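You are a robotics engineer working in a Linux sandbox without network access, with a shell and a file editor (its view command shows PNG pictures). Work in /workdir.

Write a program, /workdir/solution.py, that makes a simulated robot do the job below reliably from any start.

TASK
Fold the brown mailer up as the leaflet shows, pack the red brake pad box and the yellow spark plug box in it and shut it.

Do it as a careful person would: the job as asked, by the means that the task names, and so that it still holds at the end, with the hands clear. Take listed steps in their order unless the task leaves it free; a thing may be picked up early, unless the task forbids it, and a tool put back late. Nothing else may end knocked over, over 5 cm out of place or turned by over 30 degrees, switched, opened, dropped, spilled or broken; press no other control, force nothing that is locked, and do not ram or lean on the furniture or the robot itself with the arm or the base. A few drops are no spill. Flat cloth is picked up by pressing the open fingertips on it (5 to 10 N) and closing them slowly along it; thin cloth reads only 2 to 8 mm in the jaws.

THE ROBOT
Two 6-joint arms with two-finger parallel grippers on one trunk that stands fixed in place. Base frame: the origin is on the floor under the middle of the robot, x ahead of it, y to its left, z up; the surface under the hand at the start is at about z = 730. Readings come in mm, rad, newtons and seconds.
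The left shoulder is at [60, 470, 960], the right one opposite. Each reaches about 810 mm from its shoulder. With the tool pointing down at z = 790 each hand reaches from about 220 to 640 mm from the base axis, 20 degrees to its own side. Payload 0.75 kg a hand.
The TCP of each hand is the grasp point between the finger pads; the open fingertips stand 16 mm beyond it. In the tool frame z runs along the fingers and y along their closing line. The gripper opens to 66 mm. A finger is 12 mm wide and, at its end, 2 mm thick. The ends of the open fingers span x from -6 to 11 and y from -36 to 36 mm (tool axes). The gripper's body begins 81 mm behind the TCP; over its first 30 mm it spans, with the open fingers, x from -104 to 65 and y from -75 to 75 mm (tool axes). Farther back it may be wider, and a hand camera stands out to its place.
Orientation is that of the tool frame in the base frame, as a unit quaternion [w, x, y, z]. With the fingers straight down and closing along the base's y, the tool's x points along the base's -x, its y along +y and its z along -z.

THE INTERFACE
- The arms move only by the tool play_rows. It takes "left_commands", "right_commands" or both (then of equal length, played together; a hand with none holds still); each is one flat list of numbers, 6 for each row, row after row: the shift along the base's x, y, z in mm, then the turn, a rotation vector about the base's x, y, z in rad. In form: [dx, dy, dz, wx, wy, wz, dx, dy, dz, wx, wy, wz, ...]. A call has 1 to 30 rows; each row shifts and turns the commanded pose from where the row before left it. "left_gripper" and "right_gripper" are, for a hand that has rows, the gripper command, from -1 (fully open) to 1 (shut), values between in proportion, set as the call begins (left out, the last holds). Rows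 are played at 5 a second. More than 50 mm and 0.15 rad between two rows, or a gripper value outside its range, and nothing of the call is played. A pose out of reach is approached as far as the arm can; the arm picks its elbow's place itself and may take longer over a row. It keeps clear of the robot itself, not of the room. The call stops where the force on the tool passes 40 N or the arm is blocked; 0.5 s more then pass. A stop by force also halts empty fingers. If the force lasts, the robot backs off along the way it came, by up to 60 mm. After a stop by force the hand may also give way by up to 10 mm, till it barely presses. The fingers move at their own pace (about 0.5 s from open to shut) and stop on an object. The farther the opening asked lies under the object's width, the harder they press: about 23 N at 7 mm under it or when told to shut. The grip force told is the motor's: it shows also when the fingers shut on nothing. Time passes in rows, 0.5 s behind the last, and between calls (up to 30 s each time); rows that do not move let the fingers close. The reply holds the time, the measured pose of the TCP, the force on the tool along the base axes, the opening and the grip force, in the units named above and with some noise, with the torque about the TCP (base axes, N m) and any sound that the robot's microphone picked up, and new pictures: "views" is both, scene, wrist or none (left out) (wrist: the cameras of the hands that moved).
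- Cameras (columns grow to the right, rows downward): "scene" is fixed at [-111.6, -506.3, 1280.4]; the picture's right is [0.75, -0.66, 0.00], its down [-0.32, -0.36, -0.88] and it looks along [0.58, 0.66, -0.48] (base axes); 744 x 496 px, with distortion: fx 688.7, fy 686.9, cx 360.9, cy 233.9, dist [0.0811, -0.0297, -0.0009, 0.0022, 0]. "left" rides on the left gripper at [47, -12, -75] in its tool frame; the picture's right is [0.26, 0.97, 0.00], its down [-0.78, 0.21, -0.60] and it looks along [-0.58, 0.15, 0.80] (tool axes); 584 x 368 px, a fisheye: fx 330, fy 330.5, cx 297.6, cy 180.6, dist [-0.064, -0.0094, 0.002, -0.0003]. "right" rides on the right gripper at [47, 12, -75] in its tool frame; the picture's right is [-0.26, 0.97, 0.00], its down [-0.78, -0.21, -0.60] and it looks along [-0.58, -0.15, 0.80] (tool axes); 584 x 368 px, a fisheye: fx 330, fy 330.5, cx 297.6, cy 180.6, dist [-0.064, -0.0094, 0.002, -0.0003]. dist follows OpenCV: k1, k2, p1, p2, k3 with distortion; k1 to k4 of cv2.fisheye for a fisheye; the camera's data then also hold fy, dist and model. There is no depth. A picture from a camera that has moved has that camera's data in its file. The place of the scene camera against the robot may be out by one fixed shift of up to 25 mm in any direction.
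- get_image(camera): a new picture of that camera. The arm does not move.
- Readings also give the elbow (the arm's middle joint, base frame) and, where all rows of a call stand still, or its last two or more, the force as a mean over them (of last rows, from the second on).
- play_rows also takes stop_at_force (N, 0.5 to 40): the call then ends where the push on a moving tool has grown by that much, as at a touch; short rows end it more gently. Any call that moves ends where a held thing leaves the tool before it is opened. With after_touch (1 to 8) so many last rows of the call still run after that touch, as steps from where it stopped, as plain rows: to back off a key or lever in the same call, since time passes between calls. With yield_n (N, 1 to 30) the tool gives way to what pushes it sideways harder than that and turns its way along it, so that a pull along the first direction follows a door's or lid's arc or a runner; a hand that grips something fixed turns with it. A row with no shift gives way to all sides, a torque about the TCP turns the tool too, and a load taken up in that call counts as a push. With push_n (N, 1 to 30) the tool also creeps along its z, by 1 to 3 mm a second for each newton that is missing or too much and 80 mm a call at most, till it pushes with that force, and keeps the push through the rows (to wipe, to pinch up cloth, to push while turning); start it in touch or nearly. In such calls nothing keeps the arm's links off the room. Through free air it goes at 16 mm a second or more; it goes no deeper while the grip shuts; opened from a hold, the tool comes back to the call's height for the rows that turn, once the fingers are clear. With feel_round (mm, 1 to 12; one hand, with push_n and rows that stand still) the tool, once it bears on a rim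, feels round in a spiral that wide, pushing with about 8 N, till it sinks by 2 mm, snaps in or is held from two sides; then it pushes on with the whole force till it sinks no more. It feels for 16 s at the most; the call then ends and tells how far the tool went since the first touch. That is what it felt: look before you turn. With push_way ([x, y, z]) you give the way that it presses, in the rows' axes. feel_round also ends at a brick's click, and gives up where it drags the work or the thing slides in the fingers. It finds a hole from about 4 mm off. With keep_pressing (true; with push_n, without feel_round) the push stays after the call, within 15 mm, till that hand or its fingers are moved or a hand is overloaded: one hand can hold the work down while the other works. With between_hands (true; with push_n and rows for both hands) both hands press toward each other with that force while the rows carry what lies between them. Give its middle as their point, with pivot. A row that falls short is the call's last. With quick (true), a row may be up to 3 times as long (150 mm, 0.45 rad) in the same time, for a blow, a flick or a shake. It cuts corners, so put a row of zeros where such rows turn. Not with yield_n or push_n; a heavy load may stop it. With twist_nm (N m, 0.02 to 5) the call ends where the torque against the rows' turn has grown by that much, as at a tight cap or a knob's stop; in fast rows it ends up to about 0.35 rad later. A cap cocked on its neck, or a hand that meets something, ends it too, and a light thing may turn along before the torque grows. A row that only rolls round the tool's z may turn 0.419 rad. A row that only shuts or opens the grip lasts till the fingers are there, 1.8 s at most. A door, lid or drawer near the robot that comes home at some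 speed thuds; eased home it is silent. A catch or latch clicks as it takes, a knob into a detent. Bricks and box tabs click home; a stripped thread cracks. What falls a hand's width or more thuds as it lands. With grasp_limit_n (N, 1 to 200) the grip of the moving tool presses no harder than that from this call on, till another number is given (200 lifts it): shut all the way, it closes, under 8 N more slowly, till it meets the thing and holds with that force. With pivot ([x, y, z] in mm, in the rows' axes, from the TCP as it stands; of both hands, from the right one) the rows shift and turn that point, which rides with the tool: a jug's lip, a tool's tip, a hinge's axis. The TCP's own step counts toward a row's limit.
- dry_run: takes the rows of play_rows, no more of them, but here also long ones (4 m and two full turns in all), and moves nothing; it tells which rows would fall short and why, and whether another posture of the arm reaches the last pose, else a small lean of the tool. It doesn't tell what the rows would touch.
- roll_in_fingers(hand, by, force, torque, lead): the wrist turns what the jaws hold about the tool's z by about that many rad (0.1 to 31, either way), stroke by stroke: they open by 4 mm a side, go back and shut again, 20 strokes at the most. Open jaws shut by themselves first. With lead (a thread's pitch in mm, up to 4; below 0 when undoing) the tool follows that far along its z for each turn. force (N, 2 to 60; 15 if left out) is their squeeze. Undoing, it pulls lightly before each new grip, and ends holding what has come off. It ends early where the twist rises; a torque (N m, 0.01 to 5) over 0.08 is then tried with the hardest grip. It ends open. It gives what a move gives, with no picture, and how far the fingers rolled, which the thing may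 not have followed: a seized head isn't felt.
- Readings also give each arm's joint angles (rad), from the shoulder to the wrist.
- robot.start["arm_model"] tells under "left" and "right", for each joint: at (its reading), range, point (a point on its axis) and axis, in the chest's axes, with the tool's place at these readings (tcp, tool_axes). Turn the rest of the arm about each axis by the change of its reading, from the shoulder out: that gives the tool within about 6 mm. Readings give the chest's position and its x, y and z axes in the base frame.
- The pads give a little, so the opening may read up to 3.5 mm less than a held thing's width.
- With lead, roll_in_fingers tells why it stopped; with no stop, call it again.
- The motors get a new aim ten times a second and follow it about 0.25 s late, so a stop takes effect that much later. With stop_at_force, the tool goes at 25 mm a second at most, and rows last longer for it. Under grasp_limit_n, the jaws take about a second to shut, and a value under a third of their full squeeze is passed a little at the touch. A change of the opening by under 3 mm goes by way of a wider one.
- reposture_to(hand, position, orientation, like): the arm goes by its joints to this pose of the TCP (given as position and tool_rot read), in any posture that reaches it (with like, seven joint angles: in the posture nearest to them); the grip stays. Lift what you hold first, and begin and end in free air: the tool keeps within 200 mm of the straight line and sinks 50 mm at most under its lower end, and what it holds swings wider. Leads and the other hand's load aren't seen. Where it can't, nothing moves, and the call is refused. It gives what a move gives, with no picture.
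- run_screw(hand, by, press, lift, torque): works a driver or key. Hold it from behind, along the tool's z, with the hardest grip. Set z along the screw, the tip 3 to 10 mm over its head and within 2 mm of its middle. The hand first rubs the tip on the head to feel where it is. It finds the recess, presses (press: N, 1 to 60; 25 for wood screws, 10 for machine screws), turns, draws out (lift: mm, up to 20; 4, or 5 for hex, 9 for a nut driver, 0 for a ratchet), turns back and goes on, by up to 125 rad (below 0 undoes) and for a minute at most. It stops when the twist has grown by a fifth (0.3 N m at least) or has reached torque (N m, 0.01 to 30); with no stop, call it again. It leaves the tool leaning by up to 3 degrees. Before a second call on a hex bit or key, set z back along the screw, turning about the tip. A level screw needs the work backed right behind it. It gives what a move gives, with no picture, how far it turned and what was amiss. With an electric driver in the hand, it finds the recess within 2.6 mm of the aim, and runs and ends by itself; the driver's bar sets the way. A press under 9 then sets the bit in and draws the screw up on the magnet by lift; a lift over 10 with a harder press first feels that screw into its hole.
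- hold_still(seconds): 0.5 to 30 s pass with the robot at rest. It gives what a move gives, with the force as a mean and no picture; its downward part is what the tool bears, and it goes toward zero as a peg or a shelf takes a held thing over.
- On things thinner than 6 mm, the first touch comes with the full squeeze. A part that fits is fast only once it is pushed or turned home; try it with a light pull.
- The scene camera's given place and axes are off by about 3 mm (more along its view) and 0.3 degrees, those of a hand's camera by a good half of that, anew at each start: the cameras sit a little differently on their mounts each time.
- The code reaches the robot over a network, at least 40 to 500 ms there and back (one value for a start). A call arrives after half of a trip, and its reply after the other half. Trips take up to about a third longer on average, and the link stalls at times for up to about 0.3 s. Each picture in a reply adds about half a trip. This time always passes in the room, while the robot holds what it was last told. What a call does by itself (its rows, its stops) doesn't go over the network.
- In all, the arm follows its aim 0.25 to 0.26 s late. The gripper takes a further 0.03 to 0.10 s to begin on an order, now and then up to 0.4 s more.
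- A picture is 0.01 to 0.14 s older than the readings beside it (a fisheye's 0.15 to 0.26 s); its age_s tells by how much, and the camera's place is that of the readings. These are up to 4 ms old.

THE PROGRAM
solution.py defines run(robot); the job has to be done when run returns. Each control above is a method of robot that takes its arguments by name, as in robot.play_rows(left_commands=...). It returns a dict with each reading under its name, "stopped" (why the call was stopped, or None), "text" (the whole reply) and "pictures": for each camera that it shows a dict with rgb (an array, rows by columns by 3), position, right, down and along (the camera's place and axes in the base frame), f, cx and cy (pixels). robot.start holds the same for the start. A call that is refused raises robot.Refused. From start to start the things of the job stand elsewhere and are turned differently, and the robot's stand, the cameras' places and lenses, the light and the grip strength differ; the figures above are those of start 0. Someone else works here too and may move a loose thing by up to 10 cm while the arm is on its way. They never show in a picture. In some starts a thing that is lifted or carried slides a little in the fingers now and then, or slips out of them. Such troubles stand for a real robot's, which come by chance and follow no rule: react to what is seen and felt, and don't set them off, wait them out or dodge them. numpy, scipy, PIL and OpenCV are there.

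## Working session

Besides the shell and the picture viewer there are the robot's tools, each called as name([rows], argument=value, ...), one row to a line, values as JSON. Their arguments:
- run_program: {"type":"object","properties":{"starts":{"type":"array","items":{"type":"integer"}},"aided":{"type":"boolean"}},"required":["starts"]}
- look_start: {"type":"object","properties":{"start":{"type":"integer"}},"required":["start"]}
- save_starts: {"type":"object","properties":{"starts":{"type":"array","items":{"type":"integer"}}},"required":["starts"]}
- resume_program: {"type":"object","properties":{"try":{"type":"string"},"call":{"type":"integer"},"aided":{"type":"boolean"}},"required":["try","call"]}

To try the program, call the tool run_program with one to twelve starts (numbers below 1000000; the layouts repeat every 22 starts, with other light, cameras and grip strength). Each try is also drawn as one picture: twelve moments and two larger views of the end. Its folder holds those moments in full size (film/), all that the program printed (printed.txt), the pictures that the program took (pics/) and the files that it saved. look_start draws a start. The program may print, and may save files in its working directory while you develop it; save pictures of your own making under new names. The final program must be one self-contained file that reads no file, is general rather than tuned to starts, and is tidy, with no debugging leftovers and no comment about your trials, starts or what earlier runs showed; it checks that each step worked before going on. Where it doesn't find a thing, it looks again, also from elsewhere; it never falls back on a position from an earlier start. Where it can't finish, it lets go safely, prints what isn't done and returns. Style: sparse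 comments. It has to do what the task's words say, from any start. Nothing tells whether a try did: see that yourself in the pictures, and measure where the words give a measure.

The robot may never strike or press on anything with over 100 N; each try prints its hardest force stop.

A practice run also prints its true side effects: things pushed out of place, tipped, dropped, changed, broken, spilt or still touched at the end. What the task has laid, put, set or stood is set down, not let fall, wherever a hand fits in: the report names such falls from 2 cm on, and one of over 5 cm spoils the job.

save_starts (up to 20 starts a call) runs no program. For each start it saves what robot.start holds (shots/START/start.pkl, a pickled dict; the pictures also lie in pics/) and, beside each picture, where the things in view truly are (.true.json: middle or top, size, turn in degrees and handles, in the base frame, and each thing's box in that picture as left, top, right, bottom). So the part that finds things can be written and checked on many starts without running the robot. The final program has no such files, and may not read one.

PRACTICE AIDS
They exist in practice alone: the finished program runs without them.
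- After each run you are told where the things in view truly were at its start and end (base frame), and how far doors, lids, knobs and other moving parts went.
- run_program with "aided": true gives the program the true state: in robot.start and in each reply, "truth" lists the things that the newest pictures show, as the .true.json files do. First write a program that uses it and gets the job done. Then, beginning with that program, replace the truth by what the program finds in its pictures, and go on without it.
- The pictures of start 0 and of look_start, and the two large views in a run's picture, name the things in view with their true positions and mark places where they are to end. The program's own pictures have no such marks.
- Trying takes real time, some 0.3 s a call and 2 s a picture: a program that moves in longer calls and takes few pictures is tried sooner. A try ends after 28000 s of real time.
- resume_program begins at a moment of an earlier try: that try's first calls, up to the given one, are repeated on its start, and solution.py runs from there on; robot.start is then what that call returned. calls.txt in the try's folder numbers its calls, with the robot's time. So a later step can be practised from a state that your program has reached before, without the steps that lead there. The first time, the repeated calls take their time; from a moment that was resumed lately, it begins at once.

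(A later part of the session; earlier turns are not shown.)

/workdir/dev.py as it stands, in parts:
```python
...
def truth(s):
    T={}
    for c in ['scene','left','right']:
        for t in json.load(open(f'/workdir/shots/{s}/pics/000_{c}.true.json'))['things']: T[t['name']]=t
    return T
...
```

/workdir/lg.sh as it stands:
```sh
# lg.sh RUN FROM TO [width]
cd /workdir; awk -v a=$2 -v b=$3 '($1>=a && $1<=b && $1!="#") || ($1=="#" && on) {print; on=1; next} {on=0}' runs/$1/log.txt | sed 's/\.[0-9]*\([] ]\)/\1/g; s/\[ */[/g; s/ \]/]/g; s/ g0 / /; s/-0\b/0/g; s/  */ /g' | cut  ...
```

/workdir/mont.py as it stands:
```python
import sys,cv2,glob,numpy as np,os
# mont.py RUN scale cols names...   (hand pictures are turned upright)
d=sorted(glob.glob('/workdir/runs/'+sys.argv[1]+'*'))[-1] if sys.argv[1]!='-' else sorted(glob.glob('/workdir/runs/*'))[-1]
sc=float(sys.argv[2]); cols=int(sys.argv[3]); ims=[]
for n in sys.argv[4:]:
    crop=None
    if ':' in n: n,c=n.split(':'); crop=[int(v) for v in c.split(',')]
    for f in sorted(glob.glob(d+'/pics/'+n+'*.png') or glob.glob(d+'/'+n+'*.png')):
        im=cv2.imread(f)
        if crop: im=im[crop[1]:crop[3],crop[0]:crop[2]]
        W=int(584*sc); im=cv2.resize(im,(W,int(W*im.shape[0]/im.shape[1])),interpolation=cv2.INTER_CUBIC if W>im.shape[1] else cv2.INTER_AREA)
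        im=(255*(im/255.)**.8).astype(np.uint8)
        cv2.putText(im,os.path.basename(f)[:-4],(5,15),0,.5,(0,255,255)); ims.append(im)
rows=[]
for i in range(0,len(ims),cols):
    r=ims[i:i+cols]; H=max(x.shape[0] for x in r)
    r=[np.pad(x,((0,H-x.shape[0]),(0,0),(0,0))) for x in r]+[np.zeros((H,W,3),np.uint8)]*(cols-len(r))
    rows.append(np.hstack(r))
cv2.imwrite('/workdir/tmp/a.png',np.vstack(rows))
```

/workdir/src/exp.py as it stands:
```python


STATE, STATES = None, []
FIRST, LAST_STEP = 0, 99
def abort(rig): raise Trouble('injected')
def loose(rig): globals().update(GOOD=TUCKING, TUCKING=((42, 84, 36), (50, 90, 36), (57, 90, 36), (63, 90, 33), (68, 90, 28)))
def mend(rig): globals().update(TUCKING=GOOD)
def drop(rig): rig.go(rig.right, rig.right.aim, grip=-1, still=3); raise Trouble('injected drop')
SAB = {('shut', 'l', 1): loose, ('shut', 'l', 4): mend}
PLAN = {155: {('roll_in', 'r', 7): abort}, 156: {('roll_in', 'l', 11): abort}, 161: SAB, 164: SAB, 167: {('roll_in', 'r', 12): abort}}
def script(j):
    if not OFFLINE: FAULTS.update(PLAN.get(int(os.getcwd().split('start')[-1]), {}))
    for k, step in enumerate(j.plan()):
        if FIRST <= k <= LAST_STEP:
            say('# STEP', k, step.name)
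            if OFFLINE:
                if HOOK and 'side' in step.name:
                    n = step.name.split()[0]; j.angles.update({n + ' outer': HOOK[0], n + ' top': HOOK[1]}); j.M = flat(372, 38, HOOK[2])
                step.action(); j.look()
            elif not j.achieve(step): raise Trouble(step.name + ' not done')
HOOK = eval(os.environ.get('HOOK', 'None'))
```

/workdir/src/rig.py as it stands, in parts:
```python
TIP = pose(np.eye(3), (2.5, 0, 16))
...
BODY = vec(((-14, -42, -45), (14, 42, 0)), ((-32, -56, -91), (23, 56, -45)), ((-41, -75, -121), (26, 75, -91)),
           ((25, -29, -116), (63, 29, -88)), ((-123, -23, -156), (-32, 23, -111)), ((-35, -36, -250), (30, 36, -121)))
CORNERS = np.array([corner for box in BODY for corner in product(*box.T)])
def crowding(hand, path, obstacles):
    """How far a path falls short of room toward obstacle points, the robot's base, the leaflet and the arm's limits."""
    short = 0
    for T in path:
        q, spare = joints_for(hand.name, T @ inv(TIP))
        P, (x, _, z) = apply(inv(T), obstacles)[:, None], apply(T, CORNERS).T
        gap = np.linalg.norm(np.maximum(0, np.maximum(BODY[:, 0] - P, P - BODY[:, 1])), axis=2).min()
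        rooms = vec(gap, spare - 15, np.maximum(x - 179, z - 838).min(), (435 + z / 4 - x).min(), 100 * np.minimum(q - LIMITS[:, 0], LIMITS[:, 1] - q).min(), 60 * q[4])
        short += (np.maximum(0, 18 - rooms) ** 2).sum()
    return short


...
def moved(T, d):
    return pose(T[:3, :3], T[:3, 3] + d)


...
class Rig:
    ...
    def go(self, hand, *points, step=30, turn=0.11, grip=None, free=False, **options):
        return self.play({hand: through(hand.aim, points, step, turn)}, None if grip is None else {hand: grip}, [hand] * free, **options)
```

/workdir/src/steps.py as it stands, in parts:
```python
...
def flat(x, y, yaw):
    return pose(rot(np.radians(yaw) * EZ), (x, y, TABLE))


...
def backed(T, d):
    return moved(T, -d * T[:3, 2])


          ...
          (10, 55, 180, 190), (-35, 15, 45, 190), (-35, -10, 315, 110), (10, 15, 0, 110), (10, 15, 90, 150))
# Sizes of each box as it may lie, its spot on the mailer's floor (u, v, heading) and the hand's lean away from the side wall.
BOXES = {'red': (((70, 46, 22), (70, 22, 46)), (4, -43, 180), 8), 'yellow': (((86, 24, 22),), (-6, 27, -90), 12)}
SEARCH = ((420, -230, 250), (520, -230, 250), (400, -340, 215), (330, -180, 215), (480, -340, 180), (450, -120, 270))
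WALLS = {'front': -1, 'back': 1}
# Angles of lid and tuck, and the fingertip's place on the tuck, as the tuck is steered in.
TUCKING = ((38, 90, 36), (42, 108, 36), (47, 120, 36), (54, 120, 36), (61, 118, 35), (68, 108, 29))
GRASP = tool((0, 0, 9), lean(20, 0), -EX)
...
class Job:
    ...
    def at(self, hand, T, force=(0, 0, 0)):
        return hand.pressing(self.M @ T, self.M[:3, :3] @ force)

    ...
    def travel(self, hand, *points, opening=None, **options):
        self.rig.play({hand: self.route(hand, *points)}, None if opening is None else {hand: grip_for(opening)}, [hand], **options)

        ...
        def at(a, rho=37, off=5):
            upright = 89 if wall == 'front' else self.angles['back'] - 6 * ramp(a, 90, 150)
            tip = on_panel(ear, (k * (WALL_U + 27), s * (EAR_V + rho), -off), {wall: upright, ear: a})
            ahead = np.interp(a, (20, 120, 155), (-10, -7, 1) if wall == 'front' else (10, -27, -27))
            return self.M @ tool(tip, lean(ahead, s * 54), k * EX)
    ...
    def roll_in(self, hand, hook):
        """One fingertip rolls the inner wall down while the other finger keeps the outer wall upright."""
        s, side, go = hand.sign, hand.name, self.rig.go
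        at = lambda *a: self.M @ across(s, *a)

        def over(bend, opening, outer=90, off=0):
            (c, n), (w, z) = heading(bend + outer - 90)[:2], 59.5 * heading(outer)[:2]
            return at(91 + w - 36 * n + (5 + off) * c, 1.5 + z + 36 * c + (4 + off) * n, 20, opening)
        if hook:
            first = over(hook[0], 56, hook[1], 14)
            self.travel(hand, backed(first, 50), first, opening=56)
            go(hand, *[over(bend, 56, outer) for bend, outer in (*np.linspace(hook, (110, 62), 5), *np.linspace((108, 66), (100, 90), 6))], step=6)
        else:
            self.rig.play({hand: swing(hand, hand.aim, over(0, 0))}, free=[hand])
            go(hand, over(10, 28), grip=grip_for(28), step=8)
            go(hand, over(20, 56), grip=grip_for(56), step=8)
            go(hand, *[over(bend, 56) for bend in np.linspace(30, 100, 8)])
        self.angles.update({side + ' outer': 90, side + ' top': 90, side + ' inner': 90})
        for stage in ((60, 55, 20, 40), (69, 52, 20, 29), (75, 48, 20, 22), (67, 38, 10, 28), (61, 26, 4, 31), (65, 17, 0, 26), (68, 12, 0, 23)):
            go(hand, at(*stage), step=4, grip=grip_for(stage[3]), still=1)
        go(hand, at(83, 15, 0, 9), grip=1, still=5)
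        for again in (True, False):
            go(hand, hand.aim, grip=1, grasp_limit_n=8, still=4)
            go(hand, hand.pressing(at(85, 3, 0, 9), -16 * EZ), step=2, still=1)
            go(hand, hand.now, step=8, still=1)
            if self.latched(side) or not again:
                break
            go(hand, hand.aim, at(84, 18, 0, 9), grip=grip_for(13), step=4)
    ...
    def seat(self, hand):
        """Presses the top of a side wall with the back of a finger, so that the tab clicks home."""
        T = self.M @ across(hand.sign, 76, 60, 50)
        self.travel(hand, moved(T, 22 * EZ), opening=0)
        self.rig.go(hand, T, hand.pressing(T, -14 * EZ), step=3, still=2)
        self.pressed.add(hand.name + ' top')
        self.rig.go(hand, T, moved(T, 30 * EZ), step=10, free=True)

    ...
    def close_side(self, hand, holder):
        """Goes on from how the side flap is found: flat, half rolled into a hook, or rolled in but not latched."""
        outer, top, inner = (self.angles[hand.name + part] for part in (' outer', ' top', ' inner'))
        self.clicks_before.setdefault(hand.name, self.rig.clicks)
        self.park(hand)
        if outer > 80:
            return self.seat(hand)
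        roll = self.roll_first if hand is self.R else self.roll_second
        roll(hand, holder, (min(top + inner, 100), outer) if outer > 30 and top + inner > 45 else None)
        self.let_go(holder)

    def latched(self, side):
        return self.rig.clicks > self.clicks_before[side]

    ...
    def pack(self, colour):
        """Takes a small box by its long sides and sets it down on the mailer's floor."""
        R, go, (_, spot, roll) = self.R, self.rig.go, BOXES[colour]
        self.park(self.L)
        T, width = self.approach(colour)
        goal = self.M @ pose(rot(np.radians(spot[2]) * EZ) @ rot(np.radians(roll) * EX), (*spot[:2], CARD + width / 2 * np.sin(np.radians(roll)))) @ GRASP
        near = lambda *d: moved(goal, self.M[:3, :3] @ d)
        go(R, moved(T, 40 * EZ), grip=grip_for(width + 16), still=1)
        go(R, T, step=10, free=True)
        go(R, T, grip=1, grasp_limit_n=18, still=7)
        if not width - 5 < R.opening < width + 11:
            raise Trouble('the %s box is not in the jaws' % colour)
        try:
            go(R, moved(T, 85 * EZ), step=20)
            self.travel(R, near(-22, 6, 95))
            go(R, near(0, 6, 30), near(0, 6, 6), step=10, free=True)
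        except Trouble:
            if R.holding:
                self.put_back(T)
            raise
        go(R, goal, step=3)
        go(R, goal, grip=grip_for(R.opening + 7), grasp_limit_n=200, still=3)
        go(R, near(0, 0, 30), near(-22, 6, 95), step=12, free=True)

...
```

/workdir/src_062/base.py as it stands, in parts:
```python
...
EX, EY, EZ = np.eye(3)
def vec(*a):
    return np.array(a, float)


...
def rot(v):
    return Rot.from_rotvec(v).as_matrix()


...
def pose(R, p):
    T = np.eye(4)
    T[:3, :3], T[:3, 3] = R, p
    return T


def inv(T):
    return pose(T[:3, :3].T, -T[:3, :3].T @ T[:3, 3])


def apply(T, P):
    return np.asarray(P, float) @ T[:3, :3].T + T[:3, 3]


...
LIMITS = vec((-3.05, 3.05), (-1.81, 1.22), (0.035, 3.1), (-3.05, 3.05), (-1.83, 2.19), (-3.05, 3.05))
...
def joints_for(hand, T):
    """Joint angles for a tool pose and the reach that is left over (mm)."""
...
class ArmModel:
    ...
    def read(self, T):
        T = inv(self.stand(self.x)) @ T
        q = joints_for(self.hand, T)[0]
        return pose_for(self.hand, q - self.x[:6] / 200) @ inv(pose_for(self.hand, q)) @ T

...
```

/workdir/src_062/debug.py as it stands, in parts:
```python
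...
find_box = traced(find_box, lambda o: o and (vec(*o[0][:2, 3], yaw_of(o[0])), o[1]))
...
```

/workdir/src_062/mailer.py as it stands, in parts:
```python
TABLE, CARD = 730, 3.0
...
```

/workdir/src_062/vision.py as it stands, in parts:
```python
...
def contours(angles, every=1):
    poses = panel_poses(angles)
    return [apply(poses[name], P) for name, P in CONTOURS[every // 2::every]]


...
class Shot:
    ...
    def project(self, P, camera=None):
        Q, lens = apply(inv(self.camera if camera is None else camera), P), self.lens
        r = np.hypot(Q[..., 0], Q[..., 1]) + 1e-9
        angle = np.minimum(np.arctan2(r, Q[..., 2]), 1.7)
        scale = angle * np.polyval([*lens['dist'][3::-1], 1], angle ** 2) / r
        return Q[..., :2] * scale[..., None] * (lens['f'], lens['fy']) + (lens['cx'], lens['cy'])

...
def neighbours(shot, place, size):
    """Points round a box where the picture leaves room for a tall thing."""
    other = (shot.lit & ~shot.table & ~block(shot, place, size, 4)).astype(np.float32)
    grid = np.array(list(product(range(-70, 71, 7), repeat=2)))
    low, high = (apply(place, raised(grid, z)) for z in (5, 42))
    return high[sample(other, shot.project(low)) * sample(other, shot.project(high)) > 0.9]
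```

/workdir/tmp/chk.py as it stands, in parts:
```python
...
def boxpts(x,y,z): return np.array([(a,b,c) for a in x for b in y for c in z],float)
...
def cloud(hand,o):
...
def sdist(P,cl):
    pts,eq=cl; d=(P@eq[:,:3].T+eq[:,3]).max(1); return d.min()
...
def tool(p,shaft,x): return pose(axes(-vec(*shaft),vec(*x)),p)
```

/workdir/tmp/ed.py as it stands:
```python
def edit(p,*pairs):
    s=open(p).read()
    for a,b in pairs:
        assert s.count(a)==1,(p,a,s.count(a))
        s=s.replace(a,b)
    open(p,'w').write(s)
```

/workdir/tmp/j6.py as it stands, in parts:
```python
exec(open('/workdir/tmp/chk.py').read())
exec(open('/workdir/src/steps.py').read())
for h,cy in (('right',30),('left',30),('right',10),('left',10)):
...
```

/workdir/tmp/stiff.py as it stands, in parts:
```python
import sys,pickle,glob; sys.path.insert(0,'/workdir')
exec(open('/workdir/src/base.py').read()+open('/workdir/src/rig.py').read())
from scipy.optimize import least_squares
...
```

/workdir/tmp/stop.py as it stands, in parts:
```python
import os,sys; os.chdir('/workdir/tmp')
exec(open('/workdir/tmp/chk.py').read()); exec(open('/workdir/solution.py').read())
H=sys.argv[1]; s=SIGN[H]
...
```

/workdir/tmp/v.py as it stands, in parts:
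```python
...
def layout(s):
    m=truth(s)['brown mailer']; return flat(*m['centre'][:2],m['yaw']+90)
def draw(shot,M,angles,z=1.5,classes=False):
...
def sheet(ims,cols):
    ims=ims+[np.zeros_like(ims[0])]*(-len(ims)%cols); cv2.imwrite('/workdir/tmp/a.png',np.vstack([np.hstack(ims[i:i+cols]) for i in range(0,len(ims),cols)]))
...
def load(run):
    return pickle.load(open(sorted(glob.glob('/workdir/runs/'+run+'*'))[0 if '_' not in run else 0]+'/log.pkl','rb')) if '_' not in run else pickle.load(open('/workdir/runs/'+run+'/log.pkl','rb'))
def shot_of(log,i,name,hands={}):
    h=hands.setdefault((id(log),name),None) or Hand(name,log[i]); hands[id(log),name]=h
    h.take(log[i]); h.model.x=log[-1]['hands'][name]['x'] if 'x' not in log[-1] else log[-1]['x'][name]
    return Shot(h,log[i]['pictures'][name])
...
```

```bash
cd /workdir && for r in 154 159 164 166 161 162 173 157; do d=$(ls -d runs/06[23]_start$r | tail -1); echo $d; grep " pack " $d/log.txt | tail -4 | cut -c1-130; done
```

```text
runs/063_start154
219 pack r [-10.3 34.9 20.9] d[-2 2 1] F[-4 -6 3] o24 g16  
220 pack r [-9.5 33.9 20.4] d[-2 6 6] F[ 6 13 0] o24 g16  M365,34,732 1 t0
221 pack r [-5.6 33.8 20.2] d[0 4 6] F[ 1 4 -1] o30 g0  M362,33,731 2 t0
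222 pack r [-26.3 36.7 105.2] d[-1 -1 -4] F[ 2 2 -6] o30 g0  M362,31,731 2 t0
runs/063_start159
217 pack r [-13.3 33.8 20.1] d[-5 1 0] F[ -5 -12 3] o23 g16  
218 pack r [-11.3 34.9 18.9] d[-3 8 5] F[ 6 15 -1] o23 g16  
219 pack r [-6.4 34.6 19.6] d[-1 6 5] F[ 6 13 -2] o30 g0  M361,42,731 0 t0
220 pack r [-27.9 36.2 105.5] d[-1 0 -4] F[ 1 2 -6] o30 g0  M361,41,731 1 t0
runs/063_start164
219 pack r [-7.8 34.9 22.7] d[1 3 2] F[-3 -4 2] o23 g18  
220 pack r [-9.4 34.9 16.3] d[-3 3 2] F[ 6 14 -3] o23 g18  M367,24,732 0 t0
221 pack r [-2. 33.1 15.8] d[-1 1 2] F[ 5 11 -4] o30 g0  M363,24,731 3 t0
222 pack r [-25.6 38.9 103.9] d[-4 -1 -5] F[ 2 2 -6] o30 g0  M363,23,731 3 t0
runs/063_start166
209 pack r [-10. 33.2 20.9] d[-2 0 1] F[-5 -9 4] o23 g16  M361,42,731 -1 t0
210 pack r [-7.6 34.6 21.5] d[0 7 7] F[ 7 15 0] o23 g16  M361,41,732 -1 t0
211 pack r [-5.2 34.9 20.5] d[1 5 6] F[ 2 6 -2] o30 g0  M360,39,731 0 t0 F=85 rt=93
212 pack r [-30.2 37.8 104.2] d[-2 0 -5] F[ 1 1 -6] o30 g0  M359,38,731 0 t0
runs/063_start161
219 pack r [-6.4 30.9 20.5] d[ 1 -2 0] F[ -5 -10 3] o24 g16  
220 pack r [-7.1 29.6 14.8] d[0 3 1] F[ 6 14 -4] o24 g16  M362,37,731 -1 t0
221 pack r [-1.3 29.1 14.2] d[0 2 0] F[ 4 11 -4] o30 g0  M355,37,731 -2 t0
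222 pack r [-25.1 32.5 107.3] d[-2 0 -2] F[ 1 2 -6] o30 g0  
runs/063_start162
222 pack r [-4.7 31.3 19.9] d[ 3 -1 0] F[ -5 -11 3] o23 g16  
223 pack r [-6.5 28.5 14.4] d[0 1 0] F[ 8 15 -5] o23 g16  M362,45,731 -1 t0
224 pack r [-1.1 27.4 13.6] d[ 0 0 -1] F[ 6 12 -5] o30 g0  M357,45,731 -1 t0 lid=-2
225 pack r [-23.7 33.6 104.1] d[ 0 0 -5] F[ 1 2 -6] o30 g0  
runs/063_start173
226 pack r [-4.9 33.6 21.4] d[3 1 1] F[-3 -6 3] o23 g17  
227 pack r [-7.7 28.3 13.6] d[ 0 2 -1] F[ 6 15 -3] o23 g17  
228 pack r [-0.5 28.6 13.7] d[ 1 1 -1] F[-2 -3 0] o30 g0  M364,39,731 -1 t0
229 pack r [-24.9 32.4 103.3] d[-2 -1 -6] F[ 2 3 -6] o30 g0  
runs/063_start157
221 pack r [-9. 35.1 21.7] d[-1 2 1] F[ -6 -12 2] o23 g16  
222 pack r [-6.8 28.4 13.3] d[ 1 1 -1] F[ 7 16 -5] o23 g16  M353,41,731 -2 t0
223 pack r [-0.5 28.1 14. ] d[2 1 0] F[ 5 11 -6] o30 g0  M348,41,731 -2 t0 lid=-2
224 pack r [-25.1 33.3 103.7] d[-1 0 -6] F[ 1 2 -6] o30 g0  
```

```bash
cd /workdir && cat > tmp/moves.py <<'E'
exec(open('/workdir/tmp/v.py').read())
for run in sorted(sum((glob.glob('/workdir/runs/%s_*'%a) for a in sys.argv[1:]),[])):
    log=load(os.path.basename(run)); last={}
    for i,r in enumerate(log):
        if not r: continue
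        for t in r.get('truth',[]):
            n=t['name']
            if n.startswith(('brown','red brake','yellow spark')) or 'centre' not in t: continue
            c=np.array(t['centre']); key=[k for k in last if k[0]==n and np.linalg.norm(last[k][0]-c)<30]
            k=key[0] if key else (n,len(last))
            if k in last and np.linalg.norm(last[k][0]-c)>2: print(run[-12:],n,last[k][1],'->',i,r.get('where'),last[k][0],c,t.get('size'))
            last[k]=c,i
E
python3 tmp/moves.py 063 062 061 060
```

```text
063_start156 round orange lens 232 -> 233 pack [ 455. -300.  754.] [ 453. -311.  754.] [54.0, 54.0, 48.0]
```

```bash
cd /workdir && sh lg.sh 063_start156 228 238; ls runs/063_start156 | grep -E "c2(29|30|31|32|33)"; python3 mont.py 063_start156 1 2 c229_right c230_right c231_right 2>&1 | tail -1; python3 - <<'E'
exec(open('/workdir/tmp/v.py').read())
log=load('063_start156')
for i in (231,232,233,234,235):
    r=log[i]; print(i,r['right_position'],r['right_opening'],[(t['name'][:12],t['centre'],t['yaw']) for t in r.get('truth',[]) if t['name'].startswith(('round or','yellow sp'))])
    T=r['hands']['right']['aim']; print(T.round(2))
E
```

```text
228 park l [-30 262 189] d[1 -2 0] F[9 -4 0] o66 
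229 approach r [27 -324 158] d[-1 -1 -2] F[8 5 -1] o66 
# find_box (array([484.9, -242 , 4]), (86, 24, 22))
230 approach r [133 -269 66] d[1 0 2] F[1 0 3] o66 
# find_box (array([485.9, -243.2, 4]), (86, 24, 22))
231 pack r [133 -270 49] d[0 0 1] F[1 1 4] o40 
232 pack r [138 -264 17] d[5 6 8] F[-3 -1 13] o40 
233 pack r [131 -273 3] d[-3 -3 -6] F[1 3 8] o23 g17 
234 pack r [127 -277 83] d[-6 -6 -11] F[0 -1 -7] o23 g16 
235 pack r [8 -114 95] d[-5 -7 -10] F[-5 -8 1] o23 g16 
236 pack r [-37 24 102] d[-8 -7 -7] F[-4 -11 0] o23 g16 
237 pack r [-4 32 19] d[3 0 -1] F[-6 -11 2] o23 g17 
238 pack r [-6 27 11] d[1 1 -3] F[6 15 -6] o23 g16 M360,31,731 -2 t0
c229_right.png
c230_right.png
231 [475.5, -241.7, 795.7] 39.9 [('yellow spark', [484.0, -243.0, 741.0], -87.0), ('round orange', [455.0, -300.0, 754.0], -90.0), ('round orange', [355.0, -300.0, 754.0], -90.0)]
[[   0.9    0.1    0.3  485.9]
 [   0.1   -1.     0.  -243.2]
 [   0.3    0.    -0.9  779. ]
 [   0.     0.     0.     1. ]]
232 [479.8, -235.9, 763.3] 39.6 [('yellow spark', [484.0, -243.0, 741.0], -87.0), ('round orange', [455.0, -300.0, 754.0], -90.0), ('round orange', [355.0, -300.0, 754.0], -90.0)]
[[   0.9    0.1    0.3  485.9]
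 [   0.1   -1.     0.  -243.2]
 [   0.3    0.    -0.9  739. ]
 [   0.     0.     0.     1. ]]
233 [472.5, -244.6, 749.4] 23.1 [('yellow spark', [483.0, -247.0, 741.0], -87.0), ('round orange', [453.0, -311.0, 754.0], -87.0), ('round orange', [355.0, -300.0, 754.0], -90.0)]
[[   0.9    0.1    0.3  485.9]
 [   0.1   -1.     0.  -243.2]
 [   0.3    0.    -0.9  739. ]
 [   0.     0.     0.     1. ]]
234 [469.8, -248.3, 829.7] 23.1 [('yellow spark', [479.0, -250.0, 821.0], -87.0), ('round orange', [453.0, -311.0, 754.0], -87.0), ('round orange', [355.0, -300.0, 754.0], -90.0)]
[[   0.9    0.1    0.3  485.9]
 [   0.1   -1.     0.  -243.2]
 [   0.3    0.    -0.9  824. ]
 [   0.     0.     0.     1. ]]
235 [360.7, -86.3, 840.1] 23.1 [('yellow spark', [359.0, -83.0, 831.0], 73.0)]
[[ -0.9   0.3   0.3 372. ]
 [  0.3   0.9   0.3 -75. ]
 [ -0.2   0.3  -0.9 835.3]
 [  0.    0.    0.    1. ]]
```

View /workdir/tmp/a.png

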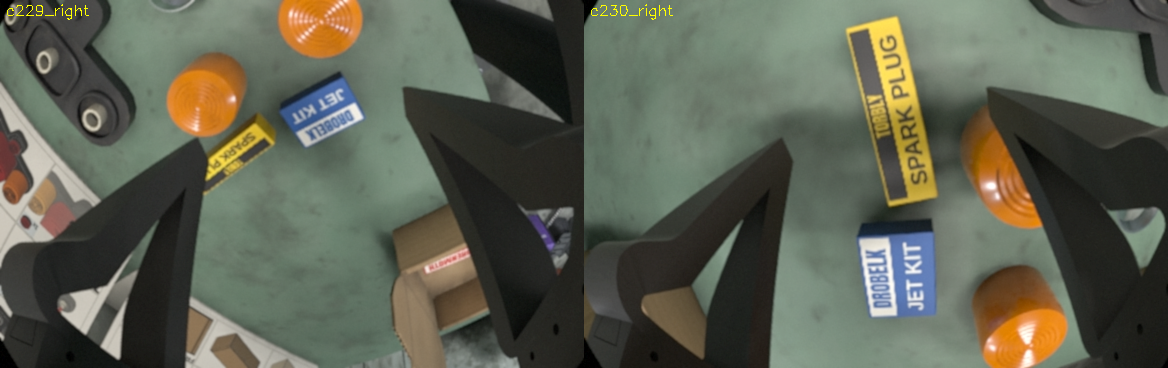

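```bash
cd /workdir && cat tmp/v.py tmp/chk.py; cat tmp/ed.py; cat tmp/smoke.py
```

```text
import sys,os,time; sys.path.insert(0,'/workdir'); os.chdir('/workdir/tmp')
exec(open('/workdir/solution.py').read())
from dev import start,truth
def layout(s):
    m=truth(s)['brown mailer']; return flat(*m['centre'][:2],m['yaw']+90)
def draw(shot,M,angles,z=1.5,classes=False):
    im=shot.lens['rgb'][:,:,::-1].copy(); im=(255*(im/255.)**.8).astype(np.uint8)
    if classes: im[shot.card]=(0,140,255); im[shot.clear]=(255,255,255); im[shot.table]=(0,160,0)
    im=cv2.resize(im,None,fx=z,fy=z,interpolation=cv2.INTER_CUBIC)
    if M is not None:
        e=shot.edges(M,angles,3); r=shot.misses(e,M,angles)
        for P in contours(angles,3): cv2.polylines(im,[((shot.project(apply(M,P))+.5)*z*16-8).astype(np.int32)],True,(255,128,0),1,cv2.LINE_AA,4)
        for p,x in zip(e.pixels,r): cv2.circle(im,tuple(((p+.5)*z).astype(int)),1,(0,255,0) if abs(x)<1.2 else (0,0,255),-1)
    return im
def sheet(ims,cols):
    ims=ims+[np.zeros_like(ims[0])]*(-len(ims)%cols); cv2.imwrite('/workdir/tmp/a.png',np.vstack([np.hstack(ims[i:i+cols]) for i in range(0,len(ims),cols)]))
def xyt(M): return vec(M[0,3],M[1,3],np.degrees(np.arctan2(M[1,0],M[0,0])))
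import glob
def load(run):
    return pickle.load(open(sorted(glob.glob('/workdir/runs/'+run+'*'))[0 if '_' not in run else 0]+'/log.pkl','rb')) if '_' not in run else pickle.load(open('/workdir/runs/'+run+'/log.pkl','rb'))
def shot_of(log,i,name,hands={}):
    h=hands.setdefault((id(log),name),None) or Hand(name,log[i]); hands[id(log),name]=h
    h.take(log[i]); h.model.x=log[-1]['hands'][name]['x'] if 'x' not in log[-1] else log[-1]['x'][name]
    return Shot(h,log[i]['pictures'][name])
def looks(run):
    log=load(run); out=[]; A=dict.fromkeys(CREASES,0); M=None
    for i,r in enumerate(log):
        if r is None: continue
        A.update({LONG[k]:v for k,v in truth_dict(r).items()}); Mt=truth_pose(r); M=M if Mt is None else Mt
        if r.get('where')=='photograph' and r['pictures']:
            if out and out[-1]['i']>=i-2 and list(r['pictures'])[0] not in out[-1]['pics']: out[-1]['pics'][list(r['pictures'])[0]]=i; out[-1].update(i=i,A=dict(A),M=log[-1]['G']@M)
            else: out.append(dict(i=i,pics={list(r['pictures'])[0]:i},job=r['job'],A=dict(A),M=log[-1]['G']@M,after=[x['where'] for x in log[:i] if x and x.get('where') not in (None,'photograph','let_go','bear','unpress','park')][-1]))
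    return log,out
def sh(n): return SHORT[FULL[n]]
import sys; sys.path.insert(0,'/workdir')
for f in ('base','rig','mailer'): exec(open('/workdir/src/%s.py'%f).read())
from dev import truth
from scipy.spatial import cKDTree, ConvexHull
np.set_printoptions(precision=0,suppress=True,linewidth=200)
def boxpts(x,y,z): return np.array([(a,b,c) for a in x for b in y for c in z],float)
def parts(hand,o):
    s=SIGN[hand]; P={}
    for k in(1,-1):
        P['f%+d'%k]=np.vstack([boxpts((-2,7),(k*o/2,k*(o/2+2)),(16,)),boxpts((-23,21),(k*(o/2+2),k*(o/2+23)),(-35,)),boxpts((-29,25),(k*(o/2+3),k*(o/2+23)),(-50,-75))])
    P['rail']=boxpts((-38,28),(-75,75),(-75,-105)); P['eye']=boxpts((28,65),(-12*s-17,-12*s+17),(-72,-100))
    P['d405']=boxpts((-120,-60),(-23,23),(-95,-140)); P['mount']=boxpts((-60,-30),(-23,23),(-105,-140)); P['motor']=boxpts((-32,32),(-36,36),(-105,-235))
    return {k:v-vec(2.5,0,16) for k,v in P.items()}
_c={}
def cloud(hand,o):
    key=(hand,round(o))
    if key not in _c:
        out={}; rng=np.random.default_rng(0)
        for k,v in parts(hand,round(o)).items():
            h=ConvexHull(v); pts=[v]
            for t in h.simplices:
                a,b,c=v[t]; n=int(max(np.linalg.norm(b-a),np.linalg.norm(c-a),np.linalg.norm(c-b))/5)+1
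                pts+= [np.array([a+(b-a)*i/n+(c-a)*j/n for i in range(n+1) for j in range(n+1-i)])]
            out[k]=(np.unique(np.vstack(pts).round(0),axis=0),h.equations)
        _c[key]=out
    return _c[key]
def panel_cloud(name):
    poly=np.array(PANELS[name][3],np.float32); lo,hi=poly.min(0),poly.max(0)
    g=[(u,v,1.5) for u in np.arange(lo[0],hi[0]+.1,3) for v in np.arange(lo[1],hi[1]+.1,3) if cv2.pointPolygonTest(poly,(float(u),float(v)),False)>=0]
    for a,b in zip(poly,np.roll(poly,1,0)): g+=[(*(a+(b-a)*t),1.5) for t in np.linspace(0,1,int(np.linalg.norm(b-a)/3)+2)]
    return np.array(g)
PC={n:panel_cloud(n) for n in PANELS}
def sdist(P,cl):
    pts,eq=cl; d=(P@eq[:,:3].T+eq[:,3]).max(1); return d.min()
def check(M,angles,hands,near=8,tag=''):
    """hands: {name:(T world, opening)}"""
    out=[]; PP=panel_poses(angles)
    for h,(T,o) in hands.items():
        q,spare=joints_for(h,T@inv(TIP)); cl=cloud(h,o); s='%s reach%d'%(h[0],spare)
        lim=np.minimum(q-LIMITS[:,0],LIMITS[:,1]-q)
        s+=' q4,5,6=%.1f,%.1f,%.1f'%tuple(q[3:])
        if lim.min()<.15: s+=' LIMIT%d'%(lim.argmin()+1)
        for k,c in cl.items():
            W=apply(T,c[0]); ko=np.maximum(W[:,0]-179,W[:,2]-838).min()
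            if ko<near+4: s+=' base:%s%d'%(k,ko)
            z=W[:,2].min()-730
            if k[0]!='f' and z<25: s+=' table:%s%d'%(k,z)
            for n in PANELS:
                d=sdist(apply(inv(T)@M@PP[n],PC[n]),c)-1.5
                if d<(near if k[0]!='f' else 1): s+=' %s/%s=%d'%(k,n.replace(' ','_'),d)
        out.append(s)
    if len(hands)==2:
        (Tl,ol),(Tr,orr)=hands['left'],hands['right']; best=(1e9,)
        for k,c in cloud('left',ol).items():
            for k2,c2 in cloud('right',orr).items():
                d=max(sdist(apply(inv(Tr)@Tl,c[0]),c2),sdist(apply(inv(Tl)@Tr,c2[0]),c)); best=min(best,(d,k,k2))
        if best[0]<40: out.append('hands %d %s/%s'%best)
    print(tag,' | '.join(out))
def frame(x,y,yaw): return pose(rot(EZ*np.radians(yaw)),(x,y,730))
def layout(s):
    m=truth(s)['brown mailer']; return frame(*m['centre'][:2],m['yaw']+90)
def tool(p,shaft,x): return pose(axes(-vec(*shaft),vec(*x)),p)
def edit(p,*pairs):
    s=open(p).read()
    for a,b in pairs:
        assert s.count(a)==1,(p,a,s.count(a))
        s=s.replace(a,b)
    open(p,'w').write(s)
# real Rig / achieve code on an ideal fake robot; random stops exercise the recovery code
import sys,os,random; os.makedirs('/tmp/smoke/start%s'%sys.argv[1],exist_ok=True); os.chdir('/tmp/smoke/start%s'%sys.argv[1]); sys.path.insert(0,'/workdir')
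exec(open('/workdir/solution.py').read())
from dev import start, truth
K=int(sys.argv[1])%22; P=float(sys.argv[2]) if len(sys.argv)>2 else 0; random.seed(int(sys.argv[1]))
TR=truth(K); m=TR['brown mailer']
class Fake:
    class Refused(Exception): pass
    def __init__(s):
        s.start=start(K); s.start['pictures']={}; s.r=dict(s.start,stopped=None); s.n=0; s.limit=200
    def play_rows(s,views='none',grasp_limit_n=None,**a):
        s.n+=1; r=s.r=dict(s.r,stopped=None,heard=None); s.limit=grasp_limit_n or s.limit
        for h in JOB.rig.hands:
            rows=a.get(h.name+'_commands')
            if rows is None: continue
            rows=np.reshape(rows,(-1,6)); assert 1<=len(rows)<=30 and np.linalg.norm(rows[:,:3],axis=1).max()<=50 and np.linalg.norm(rows[:,3:],axis=1).max()<=.15
            g=a[h.name+'_gripper']; assert -1<=g<=1,g
            T=h.goal; x,y,z,w=Rot.from_matrix(T[:3,:3]).as_quat()
            r[h.name+'_position'],r[h.name+'_tool_rot']=list(T[:3,3]),[w,x,y,z]
            r[h.name+'_opening']=max(33*(1-g),JOB.width if s.limit==18 else 2); r[h.name+'_gripper_force']=20*(g==1)
            if s.limit==8: r['heard']='a click'
        if random.random()<P: r['stopped']=random.choice(['stopped in row 1 (left hand): the held thing left the tool','stopped in row 2: force'])
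        if random.random()<P/4: raise s.Refused('no')
        r['pictures']={h:dict(rgb=np.zeros((4,4,3),np.uint8)) for h in HANDS} if views!='none' else {}
        return r
    def hold_still(s,seconds): s.r=dict(s.r,stopped=None,heard=None,pictures={}); return s.r
class Shot:
    def __init__(s,*a): pass
def find_box(shot,c,sizes):
    JOB.width=sizes[0][1]; t=[t for n,t in TR.items() if n.startswith(c+(' brake' if c=='red' else ' spark'))][0]; return flat(*t['centre'][:2],t['yaw']+90),sizes[0]
neighbours=lambda *a: np.zeros((0,3))
def survey(self): self.M=flat(*m['centre'][:2],m['yaw']+90); self.edge={5:240,6:245,14:245,19:245,12:188}.get(K,290); self.park(self.L); self.park(self.R)
def track(shots,M,guesses,doubt,span):
    A=dict(guesses[0])
    if random.random()<P*3: return .3,M,A
    if A['lid']>80: A['front']=90
    return .9,M,A
Job.survey=survey; Job.contains=lambda s,c: True
init=Job.__init__
def keep(self,rig): global JOB; init(self,rig); JOB=self
Job.__init__=keep
Hand.pressing=lambda s,G,f: G
f=Fake(); run(f); print('calls',f.n)
```

```bash
cd /workdir && cat > tmp/grasp.py <<'E'
exec(open('/workdir/tmp/chk.py').read().replace('def tool(','def tool_(').replace('def layout(','def layout_('))
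exec(open('/workdir/tmp/v.py').read())
def crowd(hand, path, obstacles, deep):
    short = 0
    for T in path:
        q, spare = joints_for(hand.name, T @ inv(TIP))
        P, (x, _, z) = apply(inv(T), obstacles)[:, None], apply(T, CORNERS).T
        out = np.maximum(BODY[:, 0] - P, P - BODY[:, 1])
        gap = (np.linalg.norm(np.maximum(0, out), axis=2) + deep * np.minimum(0, out.max(2))).min()
        rooms = vec(gap, spare - 15, np.maximum(x - 179, z - 838).min(), (435 + z / 4 - x).min(), 100 * np.minimum(q - LIMITS[:, 0], LIMITS[:, 1] - q).min(), 60 * q[4])
        short += (np.maximum(0, 18 - rooms) ** 2).sum()
    return short
def clearance(T,width,things,G):
    best=(99,'')
    for t in things:
        a,b,c=t['size']; P=G@flat(*t['centre'][:2],t['yaw']+90)
        if np.linalg.norm(P[:2,3]-T[:2,3])>200: continue
        if t['name'].startswith('round'): bx=np.array([(a/2*np.cos(k),a/2*np.sin(k),z) for k in np.linspace(0,6.283,16,endpoint=False) for z in (0,c)])
        else: bx=boxpts((-b/2,b/2),(-a/2,a/2),(0,c))
        hull=(bx,ConvexHull(bx).equations)
        for k,cl in cloud('right',width+16).items(): best=min(best,(sdist(apply(inv(P)@T,cl[0]),hull),t['name'][:10]))
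    return '%4.0f %-10s'%best
seen=set()
for run in sorted(sum((glob.glob('/workdir/runs/%s_*'%a) for a in sys.argv[1:]),[]),key=lambda r:int(r.split('start')[1])%22):
    log=load(os.path.basename(run)); K=int(run.split('start')[1])%22; G=log[-1]['G']; n=0
    for i,r in enumerate(log):
        if r and r.get('where')=='approach' and log[i-1].get('where')!='approach':
            colour=['red','yellow'][min(n,1)]; n+=1
            shot=shot_of(log,i,'right'); f=find_box(shot,colour,BOXES[colour][0])
            if not f: continue
            place,size=f; J=r['job']; panels=[apply(J['M'],P) for P in contours(J['angles'],3)]
            nb=neighbours(shot,place,size); obstacles=np.vstack(panels+[nb]); R=shot.hand
            things=[t for k,t in truth(K).items() if 'size' in t and 'centre' in t and t['centre'][2]>700 and not k.startswith(('brown','red brake') if colour=='red' else ('brown','red brake','yellow spark'))]
            for t,k in zip(things,[k for k,t in truth(K).items() if any(t is x for x in things)]): t.setdefault('name',k)
            ways=[(place @ pose(rot(np.radians(turn + skew) * EZ) @ rot(np.radians(a) * EX) @ GRASP[:3, :3], GRASP[:3, 3]), abs(a) + 1.5 * abs(skew),(turn,a,skew)) for turn in (0, 180) for a in range(-12, 13, 4) for skew in range(-15, 16, 5)]
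            out=[]
            for deep in (0,1):
                w=min(ways,key=lambda way: crowd(R,[way[0],moved(way[0],85*EZ)],obstacles,deep)/10+way[1]); out.append('%-15s %s'%(w[2],clearance(w[0],size[1],things,G)))
            if out[0]!=out[1] or float(out[0][15:20])<8: print(K,run[-12:],colour[0],len(nb),*out,flush=True)
E
timeout 570 python3 tmp/grasp.py 063 062 060 2>&1 | tail -50
```

```text
2 063_start156 y 51 (180, 0, 0)      -10 round oran (180, 12, 0)      -3 round oran
18 062_start150 y 11 (0, -8, 0)        99            (0, -12, 15)      99           
```

```bash
cd /workdir && grep -n -B1 "find_box" runs/062_start150/log.txt | cut -c1-100; python3 - <<'E'
exec(open('/workdir/tmp/v.py').read())
log=load('062_start150'); ims=[]
idx=[i for i,r in enumerate(log) if r and r.get('where')=='approach']
for i in idx[-2:]:
    shot=shot_of(log,i,'right'); place,size=find_box(shot,'yellow',BOXES['yellow'][0]); im=draw(shot,None,{},1)
    for p in shot.project(neighbours(shot,place,size)): cv2.circle(im,tuple(p.astype(int)),2,(255,0,255),-1)
    ims.append(im)
sheet(ims,2)
E
```

```text
227-209 approach r [ 62.5 -328.5 159.9] d[ 1 -1 0] F[0 0 4] o66 g0  
228:# find_box (array([ 513., -265.,   -4.]), (70, 46, 22))
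229-210 approach r [ 190.3 -281.6 67.1] d[-2 2 3] F[1 1 3] o66 g0  
230:# find_box (array([ 513.9, -265. ,   -3.5]), (70, 46, 22))
--
246-223 approach r [ 57.9 -328.5 159.9] d[ 0 -1 0] F[1 1 4] o66 g0  
247:# find_box (array([ 540.5, -146. ,  150. ]), (86, 24, 22))
248-224 approach r [ 199.7 -160.3 66.8] d[-2 3 3] F[-1 -1 3] o66 g0  
249:# find_box (array([ 541.1, -145.5,  150.5]), (86, 24, 22))
```

View /workdir/tmp/a.png

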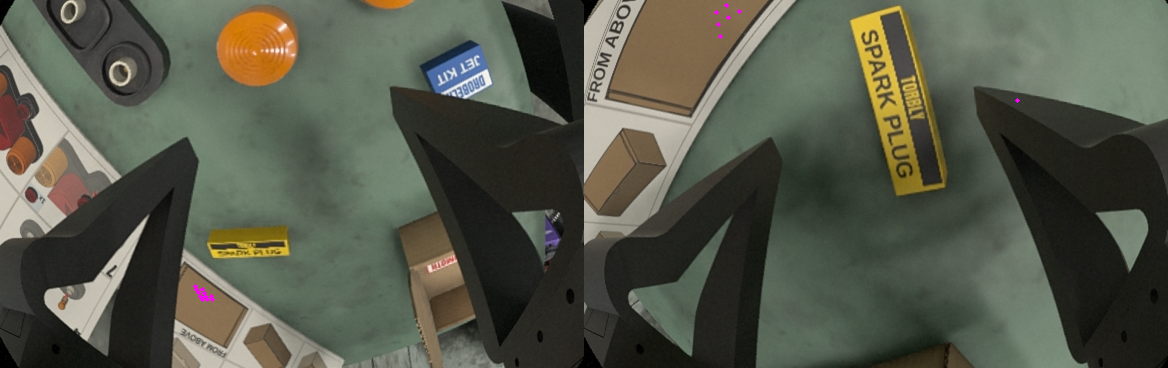

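```bash
cd /workdir && ls -d runs/06* | sed 's/.*\///' | awk -F'start' '{printf "%s(%d) ", $0, $2%22}'; echo; sed -e "s/for deep in (0,1):/for deep in (0,.2,.35,.5):/" -e "s#'/workdir/runs/%s_\*'%a#'/workdir/runs/%s'%a#" -e "s/if out\[0\]!=out\[1\] or float(out\[0\]\[15:20\])<8:/if 1:/" tmp/grasp.py > tmp/grasp2.py; python3 tmp/grasp2.py 062_start150 063_start156
```

```text
060_start110(0) 060_start113(3) 060_start114(4) 060_start115(5) 060_start117(7) 060_start118(8) 060_start119(9) 060_start121(11) 060_start122(12) 060_start124(14) 060_start129(19) 060_start130(20) 061_start133(1) 061_start134(2) 061_start138(6) 061_start139(7) 061_start142(10) 061_start144(12) 061_start145(13) 061_start147(15) 061_start148(16) 061_start149(17) 061_start150(18) 061_start153(21) 062_start133(1) 062_start134(2) 062_start138(6) 062_start139(7) 062_start142(10) 062_start144(12) 062_start145(13) 062_start147(15) 062_start148(16) 062_start149(17) 062_start150(18) 062_start153(21) 063_start154(0) 063_start155(1) 063_start156(2) 063_start157(3) 063_start159(5) 063_start161(7) 063_start162(8) 063_start164(10) 063_start166(12) 063_start167(13) 063_start168(14) 063_start173(19) 
2 063_start156 r 0 (0, 0, 15)        14 yellow spa (0, 0, 15)        14 yellow spa (0, 0, 15)        14 yellow spa (0, 0, 15)        14 yellow spa
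2 063_start156 y 51 (180, 0, 0)      -10 round oran (180, 0, 0)      -10 round oran (180, 0, 0)      -10 round oran (180, 8, 0)       -5 round oran
18 062_start150 r 3 (180, 0, 0)       58 yellow spa (180, 0, 0)       58 yellow spa (180, 0, 0)       58 yellow spa (180, 0, 0)       58 yellow spa
18 062_start150 y 11 (0, -8, 0)        99            (0, -12, 15)      99            (0, -12, 15)      99            (0, -12, 15)      99           
```

```bash
cd /workdir && cp -r src src_063 && python3 - <<'E'
exec(open('/workdir/tmp/ed.py').read())
edit('/workdir/src/rig.py',
("""        gap = np.linalg.norm(np.maximum(0, np.maximum(BODY[:, 0] - P, P - BODY[:, 1])), axis=2).min()
""","""        out = np.maximum(BODY[:, 0] - P, P - BODY[:, 1])
        gap = (np.linalg.norm(np.maximum(0, out), axis=2) + np.minimum(0, out.max(2))).min()
"""))
edit('/workdir/src/steps.py',
("""# Sizes of each box as it may lie, its spot on the mailer's floor (u, v, heading) and the hand's lean away from the side wall.
BOXES = {'red': (((70, 46, 22), (70, 22, 46)), (4, -43, 180), 8), 'yellow': (((86, 24, 22),), (-6, 27, -90), 12)}
""","""# Sizes of each box as it may lie, and its spot on the mailer's floor (u, v, heading), clear of where tuck and wings go.
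BOXES = {'red': (((70, 46, 22), (70, 22, 46)), (4, -46, 180)), 'yellow': (((86, 24, 22),), (2, 25, -90))}
"""),
("""        R, go, (_, spot, roll) = self.R, self.rig.go, BOXES[colour]
""","""        R, go, spot, roll = self.R, self.rig.go, BOXES[colour][1], np.radians(12)
"""),
("""rot(np.radians(roll) * EX), (*spot[:2], CARD + width / 2 * np.sin(np.radians(roll)))) @ GRASP""","""rot(roll * EX), (*spot[:2], CARD + width / 2 * np.sin(roll))) @ GRASP"""),
("""            go(R, near(0, 6, 30), near(0, 6, 6), step=10, free=True)""","""            go(R, near(0, 2, 30), near(0, 0, 7), step=10, free=True)"""),
("""        if hook:
            first = over(hook[0], 56, hook[1], 14)
""","""        if hook and hook[1] > 80:
            self.travel(hand, backed(at(*ROLLING[0]), 50), opening=40)
        elif hook:
            first = over(hook[0], 56, hook[1], 14)
"""),
("""        for stage in ((60, 55, 20, 40), (69, 52, 20, 29), (75, 48, 20, 22), (67, 38, 10, 28), (61, 26, 4, 31), (65, 17, 0, 26), (68, 12, 0, 23)):
""","""        for stage in ROLLING:
"""),
("""# Angles of lid and tuck,""","""# Inner fingertip's distance from the middle and height, the hand's tilt and its opening, as an inner wall is rolled down.
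ROLLING = ((60, 55, 20, 40), (69, 52, 20, 29), (75, 48, 20, 22), (67, 38, 10, 28), (61, 26, 4, 31), (65, 17, 0, 26), (68, 12, 0, 23))
# Angles of lid and tuck,"""),
("""        if outer > 80:
            return self.seat(hand)
""","""        if outer > 80 and self.latched(hand.name):
            return self.seat(hand)
"""))
E
sed -i "s/^PLAN = .*/PLAN = {189: {('roll_in', 'r', 12): abort}, 180: {('roll_in', 'l', 12): abort}, 185: {('roll_in', 'r', 10): abort}}/" src/exp.py; sh mk.sh; (time timeout 560 python3 tmp/off.py 1,2,12,18) 2>&1 | tail -40
```

```text
drop_ear<982 [l limit2 4 @1 x1]
fold_ear<1063 [l d405/left_wing 4 @1 x4] [r d405/right_wing 4 @12 x4]
both<1106 [r rail/right_inner 4 @1 x3] [r d405/tuck -5 @1 x3]
roll_in<1167 [hands rail/rail 18 @1 x4]
pack<1411 [r rail/lid -5 @1 x4] [r rail/tuck 0 @1 x4] [thing f/round  -9 @2 x1] [thing f/red br 7 @12 x1]
fold_wing<1277 [r rail/right_wing 4 @1 x4] [l rail/left_wing 4 @1 x4]
time 727

real	1m42.261s
user	1m35.272s
sys	0m7.114s
```

```bash
cd /workdir && (HOOK='(90,90,0)' timeout 500 python3 tmp/off.py 1 > tmp/o1.txt 2>&1 &) ; (timeout 500 python3 tmp/smoke.py 189 > tmp/o2.txt 2>&1 &); timeout 500 python3 tmp/smoke.py 2 0.02 2>&1 | tail; sleep 20; cat tmp/o1.txt; tail -5 tmp/o2.txt; python3 -c "print([(s,s%22) for s in (176,177,178,180,181,185,186,188,189,191,194,196)])"
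```

```text
left side wall: stopped in row 2: force
calls 307
right side wall: injected
calls 315
[(176, 0), (177, 1), (178, 2), (180, 4), (181, 5), (185, 9), (186, 10), (188, 12), (189, 13), (191, 15), (194, 18), (196, 20)]
```

```bash
cd /workdir && sleep 25; cat tmp/o1.txt
```

```text
drop_ear<982 [l limit2 4 @1 x1]
fold_ear<1063 [l d405/left_wing 4 @1 x1] [r d405/right_wing 4 @1 x1]
roll_in<1167 [hands rail/rail 18 @1 x1]
pack<1411 [r rail/lid -5 @1 x1] [r rail/tuck 0 @1 x1]
fold_wing<1277 [r rail/right_wing 4 @1 x1] [l rail/left_wing 4 @1 x1]
square_up<1411 [l wrist 13 @1 x1]
time 694
```

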